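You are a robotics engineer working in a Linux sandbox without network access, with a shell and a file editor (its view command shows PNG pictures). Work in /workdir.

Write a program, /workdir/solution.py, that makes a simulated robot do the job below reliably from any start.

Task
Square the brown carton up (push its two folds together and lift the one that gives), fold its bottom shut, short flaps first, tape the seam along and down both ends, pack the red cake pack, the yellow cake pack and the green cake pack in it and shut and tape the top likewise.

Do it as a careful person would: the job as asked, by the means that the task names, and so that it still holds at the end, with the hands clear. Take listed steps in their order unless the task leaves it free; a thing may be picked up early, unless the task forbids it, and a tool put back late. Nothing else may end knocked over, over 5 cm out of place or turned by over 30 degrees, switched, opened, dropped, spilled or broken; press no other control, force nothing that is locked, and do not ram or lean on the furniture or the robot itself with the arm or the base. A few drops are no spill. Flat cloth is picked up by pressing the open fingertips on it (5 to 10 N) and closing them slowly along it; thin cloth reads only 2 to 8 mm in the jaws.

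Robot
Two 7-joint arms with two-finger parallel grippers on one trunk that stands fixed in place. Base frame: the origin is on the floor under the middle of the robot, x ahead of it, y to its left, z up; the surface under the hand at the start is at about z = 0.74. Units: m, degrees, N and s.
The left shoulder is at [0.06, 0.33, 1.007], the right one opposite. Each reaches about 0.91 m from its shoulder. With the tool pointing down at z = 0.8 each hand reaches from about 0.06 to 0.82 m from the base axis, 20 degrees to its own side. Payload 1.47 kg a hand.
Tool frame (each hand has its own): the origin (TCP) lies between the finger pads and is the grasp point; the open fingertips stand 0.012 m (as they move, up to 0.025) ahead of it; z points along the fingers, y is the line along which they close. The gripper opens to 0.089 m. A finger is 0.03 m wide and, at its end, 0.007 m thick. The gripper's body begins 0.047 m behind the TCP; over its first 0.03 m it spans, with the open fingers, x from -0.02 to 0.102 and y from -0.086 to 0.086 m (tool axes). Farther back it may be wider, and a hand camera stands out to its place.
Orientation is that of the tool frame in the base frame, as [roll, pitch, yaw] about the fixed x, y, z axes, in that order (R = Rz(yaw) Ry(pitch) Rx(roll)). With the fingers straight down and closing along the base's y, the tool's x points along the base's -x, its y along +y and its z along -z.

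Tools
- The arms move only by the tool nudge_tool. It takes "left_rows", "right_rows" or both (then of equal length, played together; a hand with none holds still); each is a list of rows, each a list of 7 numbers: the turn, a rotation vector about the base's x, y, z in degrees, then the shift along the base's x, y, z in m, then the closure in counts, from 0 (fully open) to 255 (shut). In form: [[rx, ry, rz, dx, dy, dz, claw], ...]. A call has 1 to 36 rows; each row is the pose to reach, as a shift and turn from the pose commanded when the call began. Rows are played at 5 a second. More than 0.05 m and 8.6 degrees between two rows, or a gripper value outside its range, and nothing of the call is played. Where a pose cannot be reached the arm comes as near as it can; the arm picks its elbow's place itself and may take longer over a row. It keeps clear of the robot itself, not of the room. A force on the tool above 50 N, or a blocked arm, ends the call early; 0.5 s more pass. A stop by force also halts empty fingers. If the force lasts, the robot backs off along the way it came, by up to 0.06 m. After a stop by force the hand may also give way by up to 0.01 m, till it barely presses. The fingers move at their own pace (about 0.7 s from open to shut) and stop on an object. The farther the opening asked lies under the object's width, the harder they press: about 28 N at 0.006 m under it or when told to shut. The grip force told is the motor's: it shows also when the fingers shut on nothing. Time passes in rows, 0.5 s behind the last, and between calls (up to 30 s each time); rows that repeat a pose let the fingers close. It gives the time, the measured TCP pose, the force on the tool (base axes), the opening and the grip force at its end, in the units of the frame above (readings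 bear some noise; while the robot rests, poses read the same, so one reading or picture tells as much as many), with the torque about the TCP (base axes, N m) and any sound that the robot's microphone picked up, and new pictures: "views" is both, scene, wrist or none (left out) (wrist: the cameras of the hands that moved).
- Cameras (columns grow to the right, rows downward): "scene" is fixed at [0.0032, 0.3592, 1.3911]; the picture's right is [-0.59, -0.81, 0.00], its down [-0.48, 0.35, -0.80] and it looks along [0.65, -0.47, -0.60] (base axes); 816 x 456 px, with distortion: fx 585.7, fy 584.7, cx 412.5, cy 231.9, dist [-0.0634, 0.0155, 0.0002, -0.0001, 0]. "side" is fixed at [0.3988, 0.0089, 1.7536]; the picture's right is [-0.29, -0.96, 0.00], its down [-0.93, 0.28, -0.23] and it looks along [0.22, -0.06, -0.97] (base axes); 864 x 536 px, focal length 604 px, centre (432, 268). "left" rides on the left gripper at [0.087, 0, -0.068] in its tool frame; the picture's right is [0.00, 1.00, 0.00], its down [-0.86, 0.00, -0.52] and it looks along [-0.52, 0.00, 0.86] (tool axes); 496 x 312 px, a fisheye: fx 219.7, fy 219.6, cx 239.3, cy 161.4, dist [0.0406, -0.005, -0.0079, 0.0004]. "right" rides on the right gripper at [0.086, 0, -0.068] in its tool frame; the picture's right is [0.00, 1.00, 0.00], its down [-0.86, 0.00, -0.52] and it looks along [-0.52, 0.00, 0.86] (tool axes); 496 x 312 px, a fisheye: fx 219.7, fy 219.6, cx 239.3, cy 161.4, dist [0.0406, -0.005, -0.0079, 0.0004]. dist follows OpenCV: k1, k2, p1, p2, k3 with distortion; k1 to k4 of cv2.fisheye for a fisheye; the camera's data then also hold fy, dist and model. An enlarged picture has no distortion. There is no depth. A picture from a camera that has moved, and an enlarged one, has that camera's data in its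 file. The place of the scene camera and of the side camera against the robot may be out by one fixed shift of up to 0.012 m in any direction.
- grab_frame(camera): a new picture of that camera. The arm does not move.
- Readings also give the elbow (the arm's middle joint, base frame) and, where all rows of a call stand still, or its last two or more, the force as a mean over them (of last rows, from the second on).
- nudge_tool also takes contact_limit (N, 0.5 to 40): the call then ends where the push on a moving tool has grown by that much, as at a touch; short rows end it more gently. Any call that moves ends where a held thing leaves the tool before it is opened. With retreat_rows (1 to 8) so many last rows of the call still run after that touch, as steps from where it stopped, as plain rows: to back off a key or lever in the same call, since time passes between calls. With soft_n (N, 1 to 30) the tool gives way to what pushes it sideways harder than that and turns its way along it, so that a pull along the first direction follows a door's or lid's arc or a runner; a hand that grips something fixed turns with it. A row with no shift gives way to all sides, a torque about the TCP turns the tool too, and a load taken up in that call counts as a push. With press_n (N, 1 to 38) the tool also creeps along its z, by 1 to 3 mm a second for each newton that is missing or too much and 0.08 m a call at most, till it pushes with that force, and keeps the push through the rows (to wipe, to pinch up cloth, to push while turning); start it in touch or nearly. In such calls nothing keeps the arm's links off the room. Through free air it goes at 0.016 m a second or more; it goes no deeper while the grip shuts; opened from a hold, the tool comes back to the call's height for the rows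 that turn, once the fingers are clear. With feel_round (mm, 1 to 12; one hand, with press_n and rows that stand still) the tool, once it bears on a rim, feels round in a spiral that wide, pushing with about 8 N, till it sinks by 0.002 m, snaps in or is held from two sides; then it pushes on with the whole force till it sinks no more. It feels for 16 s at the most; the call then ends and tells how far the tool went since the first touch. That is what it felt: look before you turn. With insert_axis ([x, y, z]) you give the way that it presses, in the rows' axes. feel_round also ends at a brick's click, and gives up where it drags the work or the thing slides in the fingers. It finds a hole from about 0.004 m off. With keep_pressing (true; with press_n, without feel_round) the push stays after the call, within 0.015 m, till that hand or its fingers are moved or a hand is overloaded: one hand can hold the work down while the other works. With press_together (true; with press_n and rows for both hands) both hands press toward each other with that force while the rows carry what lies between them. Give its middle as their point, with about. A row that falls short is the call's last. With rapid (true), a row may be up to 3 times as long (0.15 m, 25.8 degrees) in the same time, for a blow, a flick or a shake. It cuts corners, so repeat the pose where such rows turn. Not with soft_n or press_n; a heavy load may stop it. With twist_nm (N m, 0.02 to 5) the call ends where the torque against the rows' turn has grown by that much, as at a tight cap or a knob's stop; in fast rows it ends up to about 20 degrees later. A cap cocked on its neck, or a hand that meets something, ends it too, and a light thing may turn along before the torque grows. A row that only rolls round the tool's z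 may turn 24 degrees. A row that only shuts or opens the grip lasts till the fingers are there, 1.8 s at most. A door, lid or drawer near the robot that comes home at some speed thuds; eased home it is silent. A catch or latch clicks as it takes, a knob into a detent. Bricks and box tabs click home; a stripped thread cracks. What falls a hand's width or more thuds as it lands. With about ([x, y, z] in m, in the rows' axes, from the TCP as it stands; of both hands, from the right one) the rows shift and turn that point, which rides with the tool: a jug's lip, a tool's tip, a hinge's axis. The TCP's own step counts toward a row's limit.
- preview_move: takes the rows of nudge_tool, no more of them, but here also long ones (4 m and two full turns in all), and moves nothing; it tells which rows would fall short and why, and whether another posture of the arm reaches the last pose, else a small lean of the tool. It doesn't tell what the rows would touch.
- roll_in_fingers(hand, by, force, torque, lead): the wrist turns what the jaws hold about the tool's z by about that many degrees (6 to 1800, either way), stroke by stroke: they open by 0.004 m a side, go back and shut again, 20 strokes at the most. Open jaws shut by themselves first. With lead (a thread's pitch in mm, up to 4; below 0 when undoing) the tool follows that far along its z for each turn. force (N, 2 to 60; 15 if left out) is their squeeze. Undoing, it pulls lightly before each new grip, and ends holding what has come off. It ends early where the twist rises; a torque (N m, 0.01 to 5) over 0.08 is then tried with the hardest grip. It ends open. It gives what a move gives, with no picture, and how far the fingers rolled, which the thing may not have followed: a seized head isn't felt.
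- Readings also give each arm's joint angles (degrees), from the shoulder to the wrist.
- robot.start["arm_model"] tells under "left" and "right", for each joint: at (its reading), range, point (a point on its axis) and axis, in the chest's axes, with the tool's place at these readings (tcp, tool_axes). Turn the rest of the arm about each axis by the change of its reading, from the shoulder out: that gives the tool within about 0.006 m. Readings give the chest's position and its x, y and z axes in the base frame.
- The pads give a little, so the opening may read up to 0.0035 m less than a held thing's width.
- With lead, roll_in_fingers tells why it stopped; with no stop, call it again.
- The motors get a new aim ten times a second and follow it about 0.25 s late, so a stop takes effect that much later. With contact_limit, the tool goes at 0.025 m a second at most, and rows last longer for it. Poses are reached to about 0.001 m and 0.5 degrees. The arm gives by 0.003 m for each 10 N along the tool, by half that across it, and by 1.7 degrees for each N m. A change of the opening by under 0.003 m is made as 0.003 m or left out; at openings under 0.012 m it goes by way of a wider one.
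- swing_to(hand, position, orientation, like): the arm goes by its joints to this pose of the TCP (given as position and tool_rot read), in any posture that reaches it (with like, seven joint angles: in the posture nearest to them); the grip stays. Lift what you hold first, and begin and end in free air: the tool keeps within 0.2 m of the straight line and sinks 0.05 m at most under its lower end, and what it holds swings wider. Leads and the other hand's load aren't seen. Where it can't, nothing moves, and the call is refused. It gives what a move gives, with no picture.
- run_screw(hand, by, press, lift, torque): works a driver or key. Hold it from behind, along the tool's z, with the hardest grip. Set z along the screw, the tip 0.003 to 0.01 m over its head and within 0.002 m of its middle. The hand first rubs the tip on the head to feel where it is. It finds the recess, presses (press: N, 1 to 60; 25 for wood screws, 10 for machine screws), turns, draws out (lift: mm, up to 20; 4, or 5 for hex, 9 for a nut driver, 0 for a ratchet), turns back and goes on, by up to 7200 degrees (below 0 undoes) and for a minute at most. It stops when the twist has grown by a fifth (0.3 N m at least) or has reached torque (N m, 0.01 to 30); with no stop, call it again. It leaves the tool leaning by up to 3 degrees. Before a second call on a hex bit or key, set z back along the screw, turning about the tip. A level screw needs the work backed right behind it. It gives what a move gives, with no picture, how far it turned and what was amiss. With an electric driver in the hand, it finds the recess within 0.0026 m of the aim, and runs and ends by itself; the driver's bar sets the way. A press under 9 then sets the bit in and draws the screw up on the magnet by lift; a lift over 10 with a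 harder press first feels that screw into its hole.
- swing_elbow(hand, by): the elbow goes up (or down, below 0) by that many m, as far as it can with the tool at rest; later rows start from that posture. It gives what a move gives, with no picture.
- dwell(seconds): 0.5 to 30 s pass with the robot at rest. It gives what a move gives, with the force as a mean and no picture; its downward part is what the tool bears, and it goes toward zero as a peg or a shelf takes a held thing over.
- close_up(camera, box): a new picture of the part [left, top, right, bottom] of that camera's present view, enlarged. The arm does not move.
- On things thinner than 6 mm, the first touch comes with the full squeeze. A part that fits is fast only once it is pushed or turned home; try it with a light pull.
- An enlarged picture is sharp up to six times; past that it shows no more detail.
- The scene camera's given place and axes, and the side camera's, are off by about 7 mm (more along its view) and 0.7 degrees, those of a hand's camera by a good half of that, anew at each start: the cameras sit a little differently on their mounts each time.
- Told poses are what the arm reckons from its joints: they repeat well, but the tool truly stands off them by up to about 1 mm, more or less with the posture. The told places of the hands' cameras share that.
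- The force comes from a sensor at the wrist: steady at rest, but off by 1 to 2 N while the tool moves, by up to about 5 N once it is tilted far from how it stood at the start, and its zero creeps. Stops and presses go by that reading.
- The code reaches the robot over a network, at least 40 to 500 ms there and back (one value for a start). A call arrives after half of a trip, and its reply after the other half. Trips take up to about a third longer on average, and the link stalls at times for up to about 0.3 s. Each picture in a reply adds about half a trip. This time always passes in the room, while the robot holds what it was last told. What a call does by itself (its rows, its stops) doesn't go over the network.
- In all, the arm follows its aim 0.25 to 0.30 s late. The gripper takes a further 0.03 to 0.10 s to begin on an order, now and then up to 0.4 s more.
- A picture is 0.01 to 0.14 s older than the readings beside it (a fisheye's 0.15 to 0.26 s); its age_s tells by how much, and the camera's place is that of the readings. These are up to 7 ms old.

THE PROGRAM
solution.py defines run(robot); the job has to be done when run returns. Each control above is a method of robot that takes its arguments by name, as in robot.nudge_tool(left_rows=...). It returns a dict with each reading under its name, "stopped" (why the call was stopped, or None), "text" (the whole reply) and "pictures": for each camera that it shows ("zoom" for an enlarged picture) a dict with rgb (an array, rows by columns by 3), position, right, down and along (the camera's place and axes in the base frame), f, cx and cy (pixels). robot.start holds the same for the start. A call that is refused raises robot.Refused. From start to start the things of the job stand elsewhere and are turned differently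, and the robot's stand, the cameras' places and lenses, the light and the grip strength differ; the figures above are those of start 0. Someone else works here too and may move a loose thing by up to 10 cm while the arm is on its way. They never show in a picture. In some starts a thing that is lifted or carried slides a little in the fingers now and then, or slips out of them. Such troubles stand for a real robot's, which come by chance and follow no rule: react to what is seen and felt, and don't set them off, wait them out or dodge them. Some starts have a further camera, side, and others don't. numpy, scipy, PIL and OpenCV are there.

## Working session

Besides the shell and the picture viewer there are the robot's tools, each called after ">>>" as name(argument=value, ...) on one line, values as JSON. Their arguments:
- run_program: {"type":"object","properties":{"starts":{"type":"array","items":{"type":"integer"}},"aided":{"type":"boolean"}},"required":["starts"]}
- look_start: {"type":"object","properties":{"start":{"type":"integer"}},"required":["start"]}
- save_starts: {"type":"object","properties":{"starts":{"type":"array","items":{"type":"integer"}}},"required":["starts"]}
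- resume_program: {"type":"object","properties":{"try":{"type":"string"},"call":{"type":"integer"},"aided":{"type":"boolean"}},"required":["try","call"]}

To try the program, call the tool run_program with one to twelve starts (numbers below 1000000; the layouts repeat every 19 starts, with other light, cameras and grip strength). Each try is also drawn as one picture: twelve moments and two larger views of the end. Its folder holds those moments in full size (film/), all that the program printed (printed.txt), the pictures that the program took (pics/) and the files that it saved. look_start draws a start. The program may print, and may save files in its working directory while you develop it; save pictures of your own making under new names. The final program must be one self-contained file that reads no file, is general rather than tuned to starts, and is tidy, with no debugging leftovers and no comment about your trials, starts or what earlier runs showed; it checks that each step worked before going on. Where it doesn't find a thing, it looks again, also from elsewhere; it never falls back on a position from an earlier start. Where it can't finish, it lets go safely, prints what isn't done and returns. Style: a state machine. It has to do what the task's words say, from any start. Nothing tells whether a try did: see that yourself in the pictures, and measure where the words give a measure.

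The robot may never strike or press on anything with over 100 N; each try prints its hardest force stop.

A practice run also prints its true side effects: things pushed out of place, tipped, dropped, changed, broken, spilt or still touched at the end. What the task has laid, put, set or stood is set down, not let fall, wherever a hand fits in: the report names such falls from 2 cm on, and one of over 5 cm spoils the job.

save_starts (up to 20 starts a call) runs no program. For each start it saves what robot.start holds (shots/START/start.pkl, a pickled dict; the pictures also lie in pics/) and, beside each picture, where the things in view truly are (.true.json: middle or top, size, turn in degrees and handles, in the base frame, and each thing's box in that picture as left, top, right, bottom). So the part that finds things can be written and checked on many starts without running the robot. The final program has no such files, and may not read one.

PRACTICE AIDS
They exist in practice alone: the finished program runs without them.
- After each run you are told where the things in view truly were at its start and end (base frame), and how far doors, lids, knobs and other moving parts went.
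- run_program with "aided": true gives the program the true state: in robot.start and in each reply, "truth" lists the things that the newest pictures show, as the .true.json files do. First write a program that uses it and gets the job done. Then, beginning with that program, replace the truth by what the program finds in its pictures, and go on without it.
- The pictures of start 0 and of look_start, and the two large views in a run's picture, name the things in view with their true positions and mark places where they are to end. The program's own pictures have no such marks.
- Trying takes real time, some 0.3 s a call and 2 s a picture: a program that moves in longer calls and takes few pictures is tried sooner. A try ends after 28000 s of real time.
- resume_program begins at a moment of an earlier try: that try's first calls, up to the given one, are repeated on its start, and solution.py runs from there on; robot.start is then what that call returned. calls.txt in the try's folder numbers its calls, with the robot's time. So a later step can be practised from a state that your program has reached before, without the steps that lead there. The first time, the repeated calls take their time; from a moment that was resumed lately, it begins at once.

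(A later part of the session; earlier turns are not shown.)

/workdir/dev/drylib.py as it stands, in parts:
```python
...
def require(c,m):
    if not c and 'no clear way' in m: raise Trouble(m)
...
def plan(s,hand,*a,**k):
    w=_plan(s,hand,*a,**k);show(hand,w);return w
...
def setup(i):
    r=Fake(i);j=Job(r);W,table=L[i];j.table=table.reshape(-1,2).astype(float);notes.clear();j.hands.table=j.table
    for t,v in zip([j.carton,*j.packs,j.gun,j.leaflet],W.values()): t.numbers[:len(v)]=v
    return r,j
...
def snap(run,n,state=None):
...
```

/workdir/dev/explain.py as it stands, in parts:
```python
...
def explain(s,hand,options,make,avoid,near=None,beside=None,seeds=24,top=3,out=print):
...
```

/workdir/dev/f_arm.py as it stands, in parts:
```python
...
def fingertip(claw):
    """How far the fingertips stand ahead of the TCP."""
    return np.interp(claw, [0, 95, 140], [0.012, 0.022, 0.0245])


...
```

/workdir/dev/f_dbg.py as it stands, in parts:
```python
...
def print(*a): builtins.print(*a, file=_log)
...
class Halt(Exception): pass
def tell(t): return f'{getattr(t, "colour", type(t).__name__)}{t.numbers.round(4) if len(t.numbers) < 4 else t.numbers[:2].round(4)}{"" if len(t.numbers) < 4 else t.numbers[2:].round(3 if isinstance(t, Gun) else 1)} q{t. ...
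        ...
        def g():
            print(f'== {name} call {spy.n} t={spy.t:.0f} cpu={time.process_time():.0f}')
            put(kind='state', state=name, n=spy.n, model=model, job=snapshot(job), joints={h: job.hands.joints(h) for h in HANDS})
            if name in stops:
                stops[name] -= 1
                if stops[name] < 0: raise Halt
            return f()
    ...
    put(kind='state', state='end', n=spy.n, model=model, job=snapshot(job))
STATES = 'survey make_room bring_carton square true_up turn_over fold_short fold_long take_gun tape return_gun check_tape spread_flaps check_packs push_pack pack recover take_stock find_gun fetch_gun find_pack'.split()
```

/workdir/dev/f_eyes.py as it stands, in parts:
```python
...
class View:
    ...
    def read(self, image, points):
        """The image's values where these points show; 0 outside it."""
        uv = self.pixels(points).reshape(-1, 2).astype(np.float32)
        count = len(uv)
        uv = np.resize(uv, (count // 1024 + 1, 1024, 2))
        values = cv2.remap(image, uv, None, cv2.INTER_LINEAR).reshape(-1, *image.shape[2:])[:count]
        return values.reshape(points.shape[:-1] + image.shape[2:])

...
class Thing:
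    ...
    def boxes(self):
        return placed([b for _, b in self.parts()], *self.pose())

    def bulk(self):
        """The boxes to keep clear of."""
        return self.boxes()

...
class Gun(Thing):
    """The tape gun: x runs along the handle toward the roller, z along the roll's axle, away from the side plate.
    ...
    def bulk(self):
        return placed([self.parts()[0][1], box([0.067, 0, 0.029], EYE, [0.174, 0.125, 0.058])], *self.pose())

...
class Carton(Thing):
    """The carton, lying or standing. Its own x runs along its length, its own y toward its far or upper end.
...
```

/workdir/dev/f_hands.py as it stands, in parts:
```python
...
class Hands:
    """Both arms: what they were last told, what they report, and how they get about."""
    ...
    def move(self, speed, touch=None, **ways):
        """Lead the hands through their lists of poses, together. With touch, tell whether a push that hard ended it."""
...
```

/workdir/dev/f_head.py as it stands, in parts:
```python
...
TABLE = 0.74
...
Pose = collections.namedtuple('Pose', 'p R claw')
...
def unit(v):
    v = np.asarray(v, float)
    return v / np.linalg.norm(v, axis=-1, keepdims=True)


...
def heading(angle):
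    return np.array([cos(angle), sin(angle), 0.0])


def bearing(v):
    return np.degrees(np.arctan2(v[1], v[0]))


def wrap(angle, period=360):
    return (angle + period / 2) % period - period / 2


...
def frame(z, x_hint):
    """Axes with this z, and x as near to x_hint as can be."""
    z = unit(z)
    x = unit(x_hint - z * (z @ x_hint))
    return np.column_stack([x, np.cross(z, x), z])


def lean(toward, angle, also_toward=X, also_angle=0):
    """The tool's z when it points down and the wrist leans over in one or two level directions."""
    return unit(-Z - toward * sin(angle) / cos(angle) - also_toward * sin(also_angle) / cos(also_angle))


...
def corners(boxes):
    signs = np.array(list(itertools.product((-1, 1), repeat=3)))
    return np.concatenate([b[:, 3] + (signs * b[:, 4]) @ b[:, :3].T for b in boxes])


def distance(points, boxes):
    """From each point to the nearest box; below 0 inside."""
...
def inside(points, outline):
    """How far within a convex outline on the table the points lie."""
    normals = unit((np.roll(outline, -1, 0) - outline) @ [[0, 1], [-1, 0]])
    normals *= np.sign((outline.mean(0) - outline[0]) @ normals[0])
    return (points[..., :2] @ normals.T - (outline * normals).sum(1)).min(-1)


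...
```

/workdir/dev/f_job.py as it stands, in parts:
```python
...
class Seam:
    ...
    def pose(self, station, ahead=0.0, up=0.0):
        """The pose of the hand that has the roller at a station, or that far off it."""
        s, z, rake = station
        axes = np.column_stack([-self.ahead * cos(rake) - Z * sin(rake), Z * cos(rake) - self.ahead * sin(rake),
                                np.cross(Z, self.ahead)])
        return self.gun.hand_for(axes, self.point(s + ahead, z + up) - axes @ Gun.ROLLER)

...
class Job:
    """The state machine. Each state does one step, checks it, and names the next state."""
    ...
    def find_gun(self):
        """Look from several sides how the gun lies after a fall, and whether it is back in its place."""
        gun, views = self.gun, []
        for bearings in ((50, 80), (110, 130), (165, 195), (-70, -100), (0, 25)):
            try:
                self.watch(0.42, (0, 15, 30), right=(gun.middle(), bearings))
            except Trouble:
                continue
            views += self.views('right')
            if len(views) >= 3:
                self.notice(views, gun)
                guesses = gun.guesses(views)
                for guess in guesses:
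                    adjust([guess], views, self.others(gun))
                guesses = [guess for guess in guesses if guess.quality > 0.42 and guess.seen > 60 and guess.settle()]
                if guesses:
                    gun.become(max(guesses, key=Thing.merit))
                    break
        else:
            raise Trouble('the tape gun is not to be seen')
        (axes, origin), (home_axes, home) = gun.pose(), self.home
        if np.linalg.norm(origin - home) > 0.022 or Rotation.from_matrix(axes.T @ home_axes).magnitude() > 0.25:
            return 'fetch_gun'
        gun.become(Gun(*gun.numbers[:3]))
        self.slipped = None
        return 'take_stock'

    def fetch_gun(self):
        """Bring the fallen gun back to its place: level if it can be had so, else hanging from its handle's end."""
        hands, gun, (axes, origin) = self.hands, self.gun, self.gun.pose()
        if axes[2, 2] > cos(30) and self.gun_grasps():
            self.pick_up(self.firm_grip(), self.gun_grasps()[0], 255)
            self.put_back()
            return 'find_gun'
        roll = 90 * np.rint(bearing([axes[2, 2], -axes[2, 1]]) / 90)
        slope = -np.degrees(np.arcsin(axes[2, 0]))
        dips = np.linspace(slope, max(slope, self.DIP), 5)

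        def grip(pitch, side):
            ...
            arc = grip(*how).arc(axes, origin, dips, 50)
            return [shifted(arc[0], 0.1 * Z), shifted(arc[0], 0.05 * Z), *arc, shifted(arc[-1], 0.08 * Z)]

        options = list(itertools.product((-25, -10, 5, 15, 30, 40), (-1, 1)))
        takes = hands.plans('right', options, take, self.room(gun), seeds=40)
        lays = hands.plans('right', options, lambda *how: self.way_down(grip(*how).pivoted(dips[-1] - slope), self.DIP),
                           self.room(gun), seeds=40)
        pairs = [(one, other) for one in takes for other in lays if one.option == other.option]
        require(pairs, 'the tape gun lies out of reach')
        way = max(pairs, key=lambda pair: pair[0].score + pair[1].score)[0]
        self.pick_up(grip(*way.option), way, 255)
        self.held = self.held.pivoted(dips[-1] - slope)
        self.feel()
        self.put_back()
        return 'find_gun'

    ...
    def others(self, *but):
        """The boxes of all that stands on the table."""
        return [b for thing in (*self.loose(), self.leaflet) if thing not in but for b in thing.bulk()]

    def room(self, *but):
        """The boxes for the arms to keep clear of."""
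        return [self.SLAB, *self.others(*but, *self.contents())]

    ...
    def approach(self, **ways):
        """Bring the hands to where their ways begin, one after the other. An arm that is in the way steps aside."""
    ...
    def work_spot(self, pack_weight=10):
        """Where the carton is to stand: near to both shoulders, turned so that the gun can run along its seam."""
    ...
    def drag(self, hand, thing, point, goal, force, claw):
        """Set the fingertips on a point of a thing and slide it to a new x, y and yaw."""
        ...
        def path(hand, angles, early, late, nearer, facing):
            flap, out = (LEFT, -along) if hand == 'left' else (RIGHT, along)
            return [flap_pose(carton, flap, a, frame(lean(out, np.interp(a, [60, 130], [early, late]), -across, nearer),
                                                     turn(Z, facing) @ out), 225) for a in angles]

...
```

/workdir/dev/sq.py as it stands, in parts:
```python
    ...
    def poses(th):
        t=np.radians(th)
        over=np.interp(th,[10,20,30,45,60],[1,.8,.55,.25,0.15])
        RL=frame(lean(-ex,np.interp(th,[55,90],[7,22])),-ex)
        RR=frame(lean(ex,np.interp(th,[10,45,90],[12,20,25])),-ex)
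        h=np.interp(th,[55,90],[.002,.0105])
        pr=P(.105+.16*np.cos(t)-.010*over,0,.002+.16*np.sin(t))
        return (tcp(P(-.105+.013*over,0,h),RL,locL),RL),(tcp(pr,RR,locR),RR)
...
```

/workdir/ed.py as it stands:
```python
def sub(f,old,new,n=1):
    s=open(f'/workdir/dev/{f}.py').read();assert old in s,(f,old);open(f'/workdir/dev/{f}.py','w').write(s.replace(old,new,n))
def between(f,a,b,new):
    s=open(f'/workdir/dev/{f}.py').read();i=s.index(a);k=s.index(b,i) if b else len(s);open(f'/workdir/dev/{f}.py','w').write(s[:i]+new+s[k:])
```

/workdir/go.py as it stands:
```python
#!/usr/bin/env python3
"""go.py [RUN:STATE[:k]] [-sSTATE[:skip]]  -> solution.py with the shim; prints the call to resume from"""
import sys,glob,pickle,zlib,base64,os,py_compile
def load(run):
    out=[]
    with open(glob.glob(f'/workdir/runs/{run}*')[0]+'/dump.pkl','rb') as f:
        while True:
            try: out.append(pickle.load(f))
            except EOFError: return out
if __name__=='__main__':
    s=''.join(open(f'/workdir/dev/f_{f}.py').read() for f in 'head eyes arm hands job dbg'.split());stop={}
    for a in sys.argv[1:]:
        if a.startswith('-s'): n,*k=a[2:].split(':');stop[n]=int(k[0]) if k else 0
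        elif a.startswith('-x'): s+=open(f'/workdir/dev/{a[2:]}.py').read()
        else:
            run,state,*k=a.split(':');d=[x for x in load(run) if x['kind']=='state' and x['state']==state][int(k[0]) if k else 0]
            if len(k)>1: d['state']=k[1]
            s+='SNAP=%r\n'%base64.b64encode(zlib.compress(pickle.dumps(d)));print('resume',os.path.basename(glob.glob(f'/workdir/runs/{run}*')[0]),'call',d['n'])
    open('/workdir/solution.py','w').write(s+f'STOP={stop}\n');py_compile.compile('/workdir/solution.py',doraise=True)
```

```bash
cd /workdir && cat > dev/d3.py <<'EOF'
exec(open('/workdir/dev/drylib.py').read())
r,j,state=snap('050_start17',253,'fetch_gun')
print(tell(j.gun),j.home[1],bearing(j.home[0][:,0]),tell(j.carton))
_p=Hands.plans
def pl(s,h,o,m,*a,**k):
    W=_p(s,h,o,m,*a,**k);print(sorted({w.option for w in W}));explain(s,h,o,m,*a,**k,top=12);return W
Hands.plans=pl
try: j.fetch_gun()
except Trouble as e: print(e)
EOF
python3 dev/d3.py | cut -c1-150; grep -n "" runs/050_start17*/log.txt | sed -n '/== take_gun/,/== recover/p' | head -30 | cut -c1-220
```

```text
Gun[ 0.6  -0.47][113.35 -23.83 268.8    0.03] q0.72/146 [ 0.53 -0.44  0.74] 20.23202059813395 Carton[ 0.44 -0.12][-71.6  90.2  87.   87.   52.8  42.8]
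[(-25, -1), (-25, 1)]
       ? (-25, -1) 0.97 k7 reach [ 24.  40. -50. 102.  19.  34.  38.]
       ? (-25, 1) 0.94 k7 reach [ -15.   28.   -5.  101.  -27.   35. -112.]
       ? (-10, -1) -7.21 k7 ik [-155.  -60.  108.   85.   56.   67.   16.]
       ? (-10, 1) -7.49 k7 ik [ -28.   34.    8.   89.  -14.   51. -126.]
       ? (5, -1) -47.17 k7 ik [ -3.  48. -36.  69.  31.  75.  28.]
       ? (5, 1) -55.46 k7 ik [ -26.   43.    2.   70.    3.   70. -139.]
       ? (15, 1) -71.55 k7 ik [ -26.  106. -172.   54. -172.  138. -135.]
       ? (15, -1) -71.63 k7 ik [ -26.  106. -172.   54. -172.  138.   45.]
       ? (30, -1) -93.73 k7 ik [-30.  76. -23.  13.  41. 116.  36.]
       ? (30, 1) -95.52 k7 ik [ -42.   71.   44.   31.  -19.  106. -132.]
       ? (40, -1) -103.61 k7 ik [ 139.  -71. -149.   29.   -3.  111.   45.]
       ? (40, 1) -104.25 k7 ik [ -30.   97. -160.   31. -172.  142. -134.]
[(30, -1), (30, 1), (40, -1), (40, 1)]
       ? (40, 1) 1.46 k0 reach [  94.  -42. -118.   72.   18.   85.  -39.]
       ? (40, -1) 1.44 k0 reach [  98.  -38. -127.   72.   24.   86.  138.]
       ? (30, 1) 0.50 k0 reach [-75.  54.  68.  51.  -0. 100. -29.]
       ? (30, -1) 0.50 k0 reach [ 107.  -51. -119.   51.    6.  100.  148.]
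       ? (15, 1) -36.54 k0 ik [-46.  60.   6.  13.  34. 130. -39.]
       ? (15, -1) -38.11 k0 ik [ 123.  -56. -127.   32.   -2.  119.  151.]
       ? (5, 1) -63.87 k0 ik [-52.  56.  50.  29.  -5. 126. -30.]
       ? (5, -1) -64.07 k0 ik [ 125.  -58. -113.   29.  -16.  127.  154.]
       ? (-10, -1) -96.69 k0 ik [ 134.  -54. -138.   29.   -8.  132.  145.]
       ? (-10, 1) -96.77 k0 ik [-46.  53.  41.  29.  -8. 132. -35.]
       ? (-25, -1) -120.80 k0 ik [-28.  57. -12.  18.  12. 142. 117.]
       ? (-25, 1) -124.44 k0 ik [-31.  61.   5.  11.   1. 146. -54.]
156:== take_gun call 198 t=332 cpu=45
157:      [201] nudge t=336 L[ 0.346 -0.062  1.128] F[ 0.1  0.7 -0.2] w0.0884 g0 
158:      [204] nudge t=341 R[ 0.462 -0.264  1.128] F[ 0.2  0.1 -0.4] w0.0888 g0 
159:   true [206, 207] C[ 0.444 -0.135  0.866] O[ 0.443 -0.134] yaw -73.0 up [ 0. -1. -0.] tilt 0.1 th 89.0 bb=41 fb=53 ft=2 lb=88 rb=87 red[0.34, 0.148, 0.759]-81 yellow[0.519, 0.142, 0.759]78 green[0.642, 0.214, 0.759]
160:   fit yellow[   0.522    0.144 -101.543] q0.89/48
161:   fit green[   0.641    0.216 -118.496] q0.71/78
162:   fit Gun[ 0.524 -0.443][18.848  0.     0.     0.   ] q0.72/78
163:   fit Carton[ 0.444 -0.135][-72.5  90.3  87.   87.   54.1  40.7] q0.84/319
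164:      [208] swing right [ 101.   31. -125.  104.   43.  103.   66.] -> [  81.   20. -130.  115.   24.   82.   65.] 5.0s gaps 0.145 0.123 GOT [  76.   21. -126.  115.   27.   84.   63.]
165:   true [210] C[ 0.444 -0.135  0.866] O[ 0.443 -0.134] yaw -73.0 up [-0. -1. -0.] tilt 0.1 th 89.0 bb=41 fb=53 ft=2 lb=88 rb=87 red[0.34, 0.148, 0.759]-81 yellow[0.519, 0.142, 0.759]78 green[0.642, 0.214, 0.759]-120 
166:   fit Carton[ 0.445 -0.134][-74.7  89.1  87.   87.   54.1  41.4] q0.90/57
167:   fit Gun[ 0.525 -0.442][20.232  0.     0.     0.   ] q0.76/118
168:      [215] nudge t=363 R[ 0.461 -0.484  0.87 ] F[-0.1  0.4 -0.7] w0.0680 g0 
169:   true [217] C[ 0.444 -0.135  0.866] O[ 0.443 -0.134] yaw -72.9 up [ 0. -1. -0.] tilt 0.2 th 89.0 bb=41 fb=53 ft=2 lb=88 rb=87 red[0.34, 0.148, 0.759]-81 yellow[0.519, 0.142, 0.759]78 green[0.642, 0.214, 0.759]-120 
170:   fit Gun[ 0.527 -0.445][19.869  0.     0.     0.   ] q0.63/132
171:      [218] nudge t=366 R[ 0.46  -0.485  0.825] F[ 0.   0.6 -0.5] w0.0680 g0 
172:      [219] nudge t=369 R[ 0.461 -0.484  0.77 ] F[-0.1  0.5 -0.8] w0.0680 g0 
173:      [220] nudge t=370 R[ 0.461 -0.484  0.771] F[ 0.2 -0.2  0.1] w0.0220 g25 
174:      [221] nudge t=372 R[ 0.46  -0.484  0.815] F[ 0.   0.6 -4.7] w0.0220 g25 
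175:== tape call 221 t=372 cpu=56
176:   true [223] C[ 0.444 -0.135  0.866] O[ 0.443 -0.134] yaw -72.9 up [ 0. -1. -0.] tilt 0.2 th 89.0 bb=41 fb=53 ft=2 lb=88 rb=87 red[0.34, 0.148, 0.759]-81 yellow[0.519, 0.142, 0.759]78 green[0.642, 0.214, 0.759]-120 
177:   feel [0. 0. 0.] q0.00/0
178:    plan left (0.06, -55, 50, 180) [0.4 1.5 1.5 1.5] [-28.  57.  78.  91.  -6.  69. -86.]
179:    plan left (0.06, 45, 1) [1.5 1.5 1.5 1.5] [  54.   10.  -27.  104. -126.  -43.  -77.]
180:      [227] swing left [ -32.   43.  120.  106.  -54.   88. -120.] -> [  57.  -13.  -28.  103. -151.  -57.  -54.] 7.2s gaps 0.083 0.144 GOT [  53.  -13.  -25.  104. -150.  -57.  -55.]
181:      refused swing_to right: it found no way there; nothing moved
182:      [234] swing t=393 R[ 0.5   -0.322  1.089] F[ 0.1  0.5 -0.6] w0.0000 g19 stopped=stopped (right hand): the held thing left the tool; the commanded pose is now the measured one
183:tape: stopped (right hand): the held thing left the tool; the commanded pose is now the measured one
184:== recover call 234 t=393 cpu=58Traceback (most recent call last):
  File "/workdir/dev/d3.py", line 8, in <module>
    try: j.fetch_gun()
         ~~~~~~~~~~~^^
  File "f_job", line 172, in fetch_gun
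ValueError: max() iterable argument is empty
```

```bash
cd /workdir && cat > /tmp/e4.py <<'EOF'
import sys; sys.path.insert(0,'/workdir')
from ed import *
sub('f_job','''            return 'fetch_gun'
        gun.become''','''            on_rim = abs(axes[2, 2]) < 0.35 and (origin + axes @ Gun.ROLL)[2] < TABLE + 0.07
            return 'topple_gun' if on_rim and self.count['topples'] < 3 else 'fetch_gun'
        gun.become''')
sub('f_job','''    def fetch_gun(self):''','''    def topple_gun(self):
        """Push over a gun that stands on its roll: onto its side plate, if there is room on that side."""
        hands, gun, (axes, origin) = self.hands, self.gun, self.gun.pose()
        top, out = origin + axes @ Gun.ROLL + 0.03 * Z, -unit(axes[:, 2] * [1, 1, 0])
        landing = top + 0.1 * out - 0.05 * Z
        if min(inside(landing, self.table), distance(landing, self.others(gun))) < 0.035:
            out = -out

        def push(facing, tilt):
            R = frame(lean(heading(facing), tilt), heading(facing))
            return [Pose(top + s * out + z * Z - R[:, 2] * fingertip(255), R, 255)
                    for s, z in ((-0.06, 0.07), (-0.06, 0), (0.03, 0), (0.03, 0.07))]

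        self.count['topples'] += 1
        way = hands.plan('right', itertools.product(range(0, 360, 30), (0, -15, 15, -30, 30)), push, self.room(gun),
                         [gun.bulk()] * 4)
        self.approach(right=way)
        hands.move(0.05, touch=8, right=way.poses[1:])
        return 'find_gun'

    def fetch_gun(self):''')
sub('f_dbg','find_gun fetch_gun','find_gun topple_gun fetch_gun')
EOF
python3 /tmp/e4.py; cat dev/g3.py
```

```text
exec(open('/workdir/dev/vw.py').read())
ims=[]
for x in shots(sys.argv[1]):
    J,V=opened(x);h=J['held']
    if h and h.hangs:
        P=x['pictures']['right'];v=V[0]
        # tool pose from camera
        A=v.told_axes;Rc=np.column_stack([[0,1,0],[-.857,0,-.515],[-.515,0,.857]]);R=A@Rc.T;h.tool=Pose(P['position']-R@[.086,0,-.068],R,255)
        F=[h.pivoted(a) for a in range(-45,46,3)];sc=np.array([f.roll_shown(v) for f in F]);f=F[sc.argmax()];print(x['n'],h.numbers,f.numbers,(sc*100).astype(int))
        ims.append(draw(v,[f],(),1))
save(ims,3)
```

```bash
cd /workdir && cat > dev/d4.py <<'EOF'
# feasibility of fetching a fallen gun
exec(open('/workdir/dev/drylib.py').read())
rng=np.random.default_rng(int(sys.argv[1]));bad=0
class Got(Exception): pass
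def pu(s,held,way,claw): raise Got('hang' if held.hangs else 'firm')
Job.pick_up=pu
for k in range(45):
    i=rng.integers(19);r,j=setup(i);j.home=j.gun.pose();x,y,yaw=j.work_spot(1)
    j.carton=Carton(True,False,x,y,yaw,90,(87,87,50,50));h=j.gun.numbers[:3].copy()
    while True:
        f=rng.uniform(0,1);p=h[:2]*f+(1-f)*np.array([x+.06,y-.25])+rng.normal(0,.05,2);g=Gun(*p,rng.uniform(-180,180),0,180*(k%3>0),0)
        if distance(corners(g.boxes()),j.others(j.gun)).min()>.005 and inside(g.pose()[1],j.table)>.04: break
    j.gun=g
    try: j.fetch_gun()
    except Got as e: res=str(e)
    except (ValueError,Trouble) as e: res='NONE'
    print(i,h,g.numbers[:5],res,flush=True)
EOF
export OMP_NUM_THREADS=1 OPENBLAS_NUM_THREADS=1; (timeout 570 python3 dev/d4.py 1 > /tmp/a.txt 2>&1 & timeout 570 python3 dev/d4.py 2 > /tmp/b.txt 2>&1; wait); cat /tmp/a.txt /tmp/b.txt | awk '{print $NF}' | sort | uniq -c; grep -h NONE /tmp/a.txt /tmp/b.txt | cut -c1-100 | head -40
```

```text
     10 NONE
     14 firm
     66 hang
8 [  0.63  -0.62 -26.44] [   0.67   -0.56 -109.33    0.      0.  ] NONE
15 [ 0.66 -0.56 -1.4 ] [   0.64   -0.59 -134.06    0.      0.  ] NONE
4 [ 0.76 -0.5  20.54] [  0.84  -0.53 -76.46   0.   180.  ] NONE
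6 [  0.61  -0.46 -23.14] [   0.63   -0.47 -167.8     0.      0.  ] NONE
14 [ 0.67 -0.46 21.12] [   0.64   -0.35 -144.21    0.      0.  ] NONE
15 [ 0.66 -0.56 -1.4 ] [   0.62   -0.49 -162.36    0.      0.  ] NONE
4 [ 0.76 -0.5  20.54] [   0.55   -0.29 -149.      0.      0.  ] NONE
8 [  0.63  -0.62 -26.44] [  0.6   -0.57 168.4    0.     0.  ] NONE
4 [ 0.76 -0.5  20.54] [  0.83  -0.5  -50.36   0.   180.  ] NONE
13 [ 0.68 -0.57  0.92] [   0.66   -0.49 -124.85    0.      0.  ] NONE
```

```bash
cd /workdir && cat > /tmp/e5.py <<'EOF'
import sys; sys.path.insert(0,'/workdir')
from ed import *
sub('f_job','''        require(pairs, 'the tape gun lies out of reach')
        way = max(pairs''','''        if not pairs:
            swivel = np.clip(wrap(bearing(self.home[0][:, 0]) - gun.numbers[2]), -70, 70)
            hub = (origin + axes @ Gun.ROLL) * [1, 1, 0] + (TABLE + 0.056) * Z
            self.drag('right', gun, hub, [*(0.3 * gun.numbers[:2] + 0.7 * self.home[1][:2]), gun.numbers[2] + swivel], 9, 130)
            return 'find_gun'
        way = max(pairs''')
sub('f_job','''level if it can be had so, else hanging from its handle's end."""''','''level if it can be had so, else hanging from its handle's end.

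        If it cannot be had either way, it is first slid round."""''')
sub('d4','''    try: j.fetch_gun()
    except Got as e: res=str(e)
    except (ValueError,Trouble) as e: res='NONE'
''','''    n=0;g0=g.numbers[:5].copy()
    try:
        for n in range(4): j.fetch_gun()
        res='NONE'
    except Got as e: res=str(e)+str(n)
    except (ValueError,Trouble) as e: res='NONE'
''')
sub('d4','g.numbers[:5],res','g0,res')
EOF
python3 /tmp/e5.py; export OMP_NUM_THREADS=1 OPENBLAS_NUM_THREADS=1; (timeout 570 python3 dev/d4.py 1 > /tmp/a.txt 2>&1 & timeout 570 python3 dev/d4.py 2 > /tmp/b.txt 2>&1; wait); cat /tmp/a.txt /tmp/b.txt | awk '{print $NF}' | sort | uniq -c; grep -h NONE /tmp/a.txt /tmp/b.txt | cut -c1-100 | head -40; ./go.py 050_start17:find_gun -stake_gun
```

```text
     14 firm0
      4 firm1
      1 firm2
     66 hang0
      5 hang1
resume 050_start17 call 235
```

>>> resume_program(try="050_start17", call=235, aided=true)

```text
start 17: the program ran to its end; ended at 572 s after 108 calls; force stops 0; side effects: none; picture: runs/051_start17/film.png
truly, at the start (base frame, m): brown carton middle [0.381, -0.052, 0.742], turned -71.0 degrees; red cake pack middle [0.34, 0.148, 0.759], turned -81.0 degrees; brown carton inside top [0.344, -0.065, 0.823], turned -71.0 degrees; yellow cake pack middle [0.519, 0.142, 0.759], turned 78.0 degrees; green cake pack middle [0.642, 0.214, 0.759], turned -120.0 degrees; brown carton back wall middle [0.434, -0.203, 0.751], turned to 178.0 degrees (shut 90.0, open 0.0); brown carton back bottom flap middle [0.352, -0.231, 0.751], turned to 0.0 degrees (shut 90.0, open 0.0); brown carton left wall middle [0.373, -0.028, 0.748], turned to 2.0 degrees (shut 90.0, open 0.0); brown carton left bottom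 flap middle [0.295, -0.055, 0.748], turned to 0.0 degrees (shut 90.0, open 0.0); brown carton front bottom flap middle [0.3, -0.08, 0.742], turned to 0.0 degrees (shut 90.0, open 0.0); brown carton right wall middle [0.442, -0.227, 0.745], turned to 2.0 degrees (shut 90.0, open 0.0); brown carton right bottom flap middle [0.364, -0.254, 0.745], turned to -0.0 degrees (shut 90.0, open 0.0); brown carton back top flap middle [0.515, -0.175, 0.751], turned to 0.0 degrees (shut 90.0, open 0.0); brown carton left top flap middle [0.451, -0.001, 0.748], turned to 0.0 degrees (shut 90.0, open 0.0); brown carton front top flap middle [0.463, -0.024, 0.742], turned to 0.0 degrees (shut 90.0, open 0.0); brown carton right top flap middle [0.52, -0.2, 0.745], turned to -0.0 degrees (shut 90.0, open 0.0)
truly, at the end (base frame, m): brown carton middle [0.382, -0.155, 0.866], turned -72.0 degrees; red cake pack middle [0.34, 0.148, 0.759], turned -81.0 degrees; brown carton inside top [0.459, -0.13, 0.906], turned -72.0 degrees; yellow cake pack middle [0.519, 0.142, 0.759], turned 78.0 degrees; green cake pack middle [0.642, 0.214, 0.759], turned -120.0 degrees; brown carton front bottom flap middle [0.412, -0.145, 0.938], turned to 51.1 degrees (shut 90.0, open 0.0); brown carton right bottom flap middle [0.48, -0.193, 0.91], turned to 87.3 degrees (shut 90.0, open 0.0); brown carton left bottom flap middle [0.439, -0.067, 0.91], turned to 87.1 degrees (shut 90.0, open 0.0); brown carton back bottom flap middle [0.512, -0.113, 0.943], turned to 41.1 degrees (shut 90.0, open 0.0); brown carton right wall middle [0.492, -0.231, 0.866], turned to 90.1 degrees (shut 90.0, open 0.0); brown carton left wall middle [0.427, -0.028, 0.866], turned to 90.1 degrees (shut 90.0, open 0.0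); brown carton back wall middle [0.537, -0.104, 0.866], turned to 89.9 degrees (shut 90.0, open 0.0); brown carton right top flap middle [0.492, -0.231, 0.784], turned to 1.1 degrees (shut 90.0, open 0.0); brown carton left top flap middle [0.427, -0.028, 0.784], turned to 0.1 degrees (shut 90.0, open 0.0); brown carton front top flap middle [0.382, -0.155, 0.78], turned to 0.9 degrees (shut 90.0, open 0.0); brown carton back top flap middle [0.537, -0.104, 0.78], turned to 0.4 degrees (shut 90.0, open 0.0)
truly, parts that move: brown carton back wall turns from 90 (shut) to 0 (open) degrees: 178 at the start, 45 to 178 on the way, 89.9 at the end; brown carton back bottom flap turns from 90 (shut) to 0 (open) degrees: 0 at the start, -0.6 to 72.6 on the way, 41.1 at the end; brown carton left wall turns from 90 (shut) to 0 (open) degrees: 2 at the start, 2 to 135 on the way, 90.1 at the end; brown carton left bottom flap turns from 90 (shut) to 0 (open) degrees: 0 at the start, 0 to 121.2 on the way, 87.1 at the end; brown carton front bottom flap turns from 90 (shut) to 0 (open) degrees: 0 at the start, 0 to 90.3 on the way, 51.1 at the end; brown carton right wall turns from 90 (shut) to 0 (open) degrees: 2 at the start, 2 to 135 on the way, 90.1 at the end; brown carton right bottom flap turns from 90 (shut) to 0 (open) degrees: -0 at the start, -0 to 123 on the way, 87.3 at the end; brown carton back top flap turns from 90 (shut) to 0 (open) degrees: 0 at the start, -0.4 to 1 on the way, 0.4 at the end
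```

```bash
cd /workdir && grep -v "^   true\|fit [ryg]" runs/051_start17/log.txt | cut -c1-170
```

```text
== find_gun call 235 t=0 cpu=1
      [241] swing right [  76.  -58.  -37.  114.  -51.   75. -160.] -> [ 39.  32. -71.  75.  37. 107.  24.] 7.7s gaps 0.154 0.190 GOT [ 38.  30. -67.  75.  34. 106.  26.]
      [242] nudge t=406 R[ 0.57  -0.359  1.074] F[ 0.1 -0.2 -0.3] w0.0888 g0 
   fit Carton[ 0.432 -0.086][-67.8  90.   87.   87.   49.9  42.6] q0.91/381
   fit Carton[ 0.432 -0.086][-67.7  90.4  88.   87.3  52.7  42.7] q0.89/498
== topple_gun call 259 t=429 cpu=9
    plan right (300, 15) [0.4 1.5 1.5 1.5] [ 56.  24. -86. 119.  32.  77.  15.]
      [263] nudge t=441 R[ 0.461 -0.459  0.917] F[ 0.  -0.3 -0.3] w0.0000 g20 
      [264] nudge t=451 R[ 0.55  -0.452  0.918] F[ 0.2 -0.2 -0.4] w0.0000 g20 
== find_gun call 264 t=451 cpu=10
      [266] nudge t=454 R[ 0.536 -0.621  1.103] F[ 0.2 -0.2  0. ] w0.0888 g0 
   fit Carton[ 0.431 -0.087][-67.6  89.6  87.   87.   50.3  41.8] q0.89/196
   fallen Gun[ 0.609 -0.489][83.662 -1.361 -2.148  0.002] q0.78/370
== fetch_gun call 274 t=461 cpu=14
      [281] nudge t=475 R[ 0.618 -0.566  0.87 ] F[ 0.  -0.1 -1. ] w0.0680 g0 
   fit Gun[ 0.612 -0.49 ][84.383 -1.361 -2.148  0.002] q0.64/132
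      [284] nudge t=478 R[ 0.618 -0.565  0.826] F[-0.3 -0.2 -0.6] w0.0680 g0 
      [285] nudge t=481 R[ 0.619 -0.565  0.771] F[-0.1 -0.2 -1. ] w0.0680 g0 
      [286] nudge t=483 R[ 0.618 -0.565  0.771] F[-0.1 -1.2  0.5] w0.0220 g24 
      [287] nudge t=485 R[ 0.619 -0.565  0.815] F[-0.2 -0.1 -5.4] w0.0220 g25 
   feel [0.002 0.002 0.68  0.003] q0.66/88
      [293] nudge t=494 R[ 0.463 -0.483  0.787] F[ 0.   0.2 -5.1] w0.0220 g25 
      [294] nudge t=496 R[ 0.463 -0.483  0.772] F[ 0.2  0.2 -3.5] w0.0220 g25 stopped=stopped in row 6 (right hand): the force on the tool changed by as much as was asked
      [295] nudge t=498 R[ 0.463 -0.483  0.772] F[-0.3  0.4 -0.8] w0.0467 g0 
      [296] nudge t=500 R[ 0.462 -0.483  0.872] F[-0.1  0.3 -0.7] w0.0467 g0 
== find_gun call 296 t=500 cpu=17
      [300] nudge t=507 R[ 0.48  -0.527  1.098] F[ 0.3 -0.2 -0.2] w0.0888 g0 
   fit Carton[ 0.431 -0.086][-67.5  89.8  87.   87.   41.   42.9] q0.91/251
== take_stock call 309 t=515 cpu=21
      [314] swing left [  75.  -10.  -78.  122.  -65.   26. -136.] -> [ 123.  -37.  -44.  116.  -41.   80. -125.] 3.4s gaps 0.105 0.095 GOT [ 119.  -35.  -42.  117.  -39.
   fit Gun[ 0.525 -0.437][17.333  0.     0.     0.   ] q0.79/89
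   fit Carton[ 0.432 -0.086][-67.5  90.5  88.6  85.8  53.   40.6] q0.85/316
    plan left (63, 20, -1) [1.  0.8 1.5 1.5] [  98.  -42.  -64.  159.  -88.   34. -148.]
    plan right (45, 20, -1) [1.4 1.5 1.5 1.5] [ 123.  -17. -131.  127.   40.   60.   25.]
      [320] swing left [  82.  -66.  -46.  168.  -68.   51. -168.] -> [  98.  -42.  -64.  159.  -88.   34. -148.] 2.1s gaps 0.051 0.264 GOT [  96.  -39.  -62.  159.  -87.
      [321] nudge t=545 L[0.358 0.075 0.885] F[-0.6  1.1 -0.3] w0.0596 g0 
      [323] swing right [ 107.   44. -126.  100.   45.  109.   75.] -> [ 123.  -17. -131.  127.   40.   60.   25.] 3.6s gaps 0.046 0.265 GOT [ 117.  -19. -124.  128.   38
      [324] nudge t=550 R[ 0.496 -0.252  0.878] F[-0.2 -0.2 -1.1] w0.0588 g0 
   fit Carton[ 0.431 -0.087][-68.5  90.4  88.6  85.8  53.   40.6] q0.85/82
      [328] nudge t=553 L[0.371 0.044 0.885] F[-0.3  1.4 -0.3] w0.0596 g0 R[ 0.484 -0.222  0.878] F[-0.3 -0.5 -1. ] w0.0588 g0 
      [329] nudge t=554 L[0.376 0.031 0.885] F[-4.8 11.4  3.6] w0.0604 g2 R[ 0.48  -0.212  0.879] F[ 3.5 -9.  -2.2] w0.0592 g1 
      [330] nudge t=557 L[ 0.414 -0.007  0.89 ] F[-3.4  9.8 -1.5] w0.0588 g0 R[ 0.498 -0.259  0.888] F[ 2.7 -8.8 -1.3] w0.0592 g1 
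      [331] nudge t=558 L[ 0.414 -0.009  0.884] F[-3.7  8.9  2.7] w0.0596 g1 R[ 0.499 -0.26   0.879] F[ 3.4 -9.9  0.2] w0.0596 g1 
      [332] nudge t=560 L[0.409 0.004 0.884] F[-0.5  0.8 -0.5] w0.0588 g0 R[ 0.501 -0.269  0.877] F[-0.2 -0.2 -1. ] w0.0588 g0 
      [333] nudge t=561 L[0.399 0.036 0.895] F[-0.1  1.1 -0.6] w0.0588 g0 R[ 0.511 -0.301  0.888] F[-0.4  0.  -0.9] w0.0588 g0 
== take_stock call 333 t=561 cpu=30
      [335] swing right [ 114.  -20. -127.  124.   36.   61.   28.] -> [ 125.   21. -138.  106.   33.   95.   75.] 2.8s gaps 0.048 0.291 GOT [ 118.   23. -134.  106.   35
      [336] nudge t=565 R[ 0.46  -0.263  1.128] F[ 0.1 -0.3 -0.7] w0.0888 g0 
      [339] swing left [  86.  -49.  -50.  158.  -65.   38. -173.] -> [ 130.  -27.  -55.  108.  -37.   75. -130.] 2.8s gaps 0.056 0.161 GOT [ 126.  -25.  -53.  108.  -35.
      [340] nudge t=570 L[ 0.343 -0.062  1.128] F[ 0.1  0.8 -0.1] w0.0888 g0 
   fit Gun[ 0.526 -0.44 ][19.553  0.     0.     0.   ] q0.84/81
   fit Carton[ 0.459 -0.128][-72.   89.7  88.6  85.8  51.4  40.5] q0.90/319
== take_gun call 343 t=572 cpu=38
== end call 343 t=572 cpu=38 Carton[ 0.459 -0.128][-72.   89.7  88.6  85.8  51.4  40.5] q0.90/319 red[  0.34    0.15  -81.545] q0.84/250 yellow[   0.52     0.143 -101.918
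```

View /workdir/runs/051_start17/film.png

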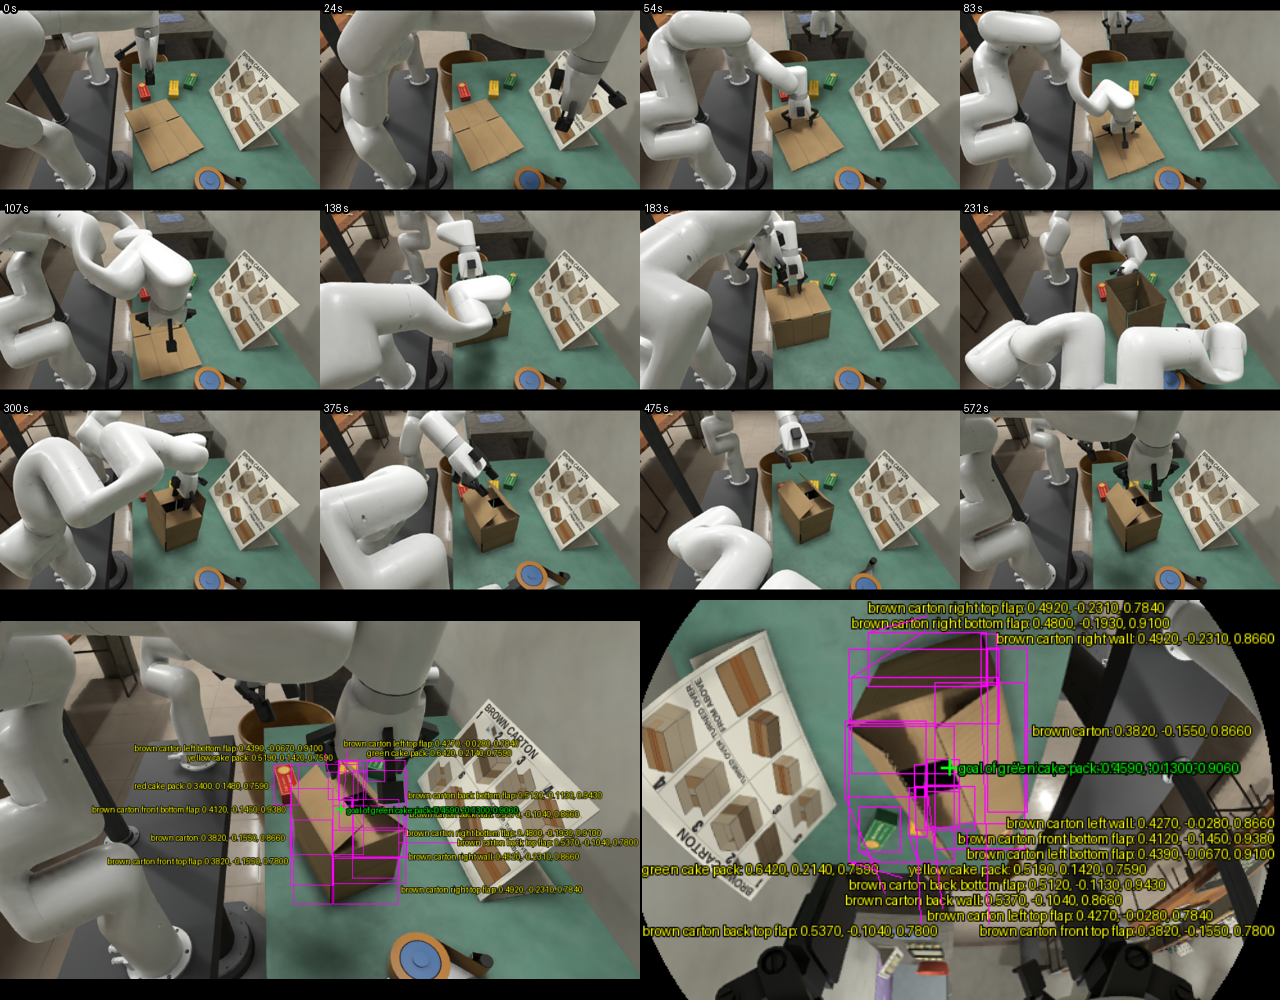

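```bash
cd /workdir
./go.py
```

```text
(no output)
```

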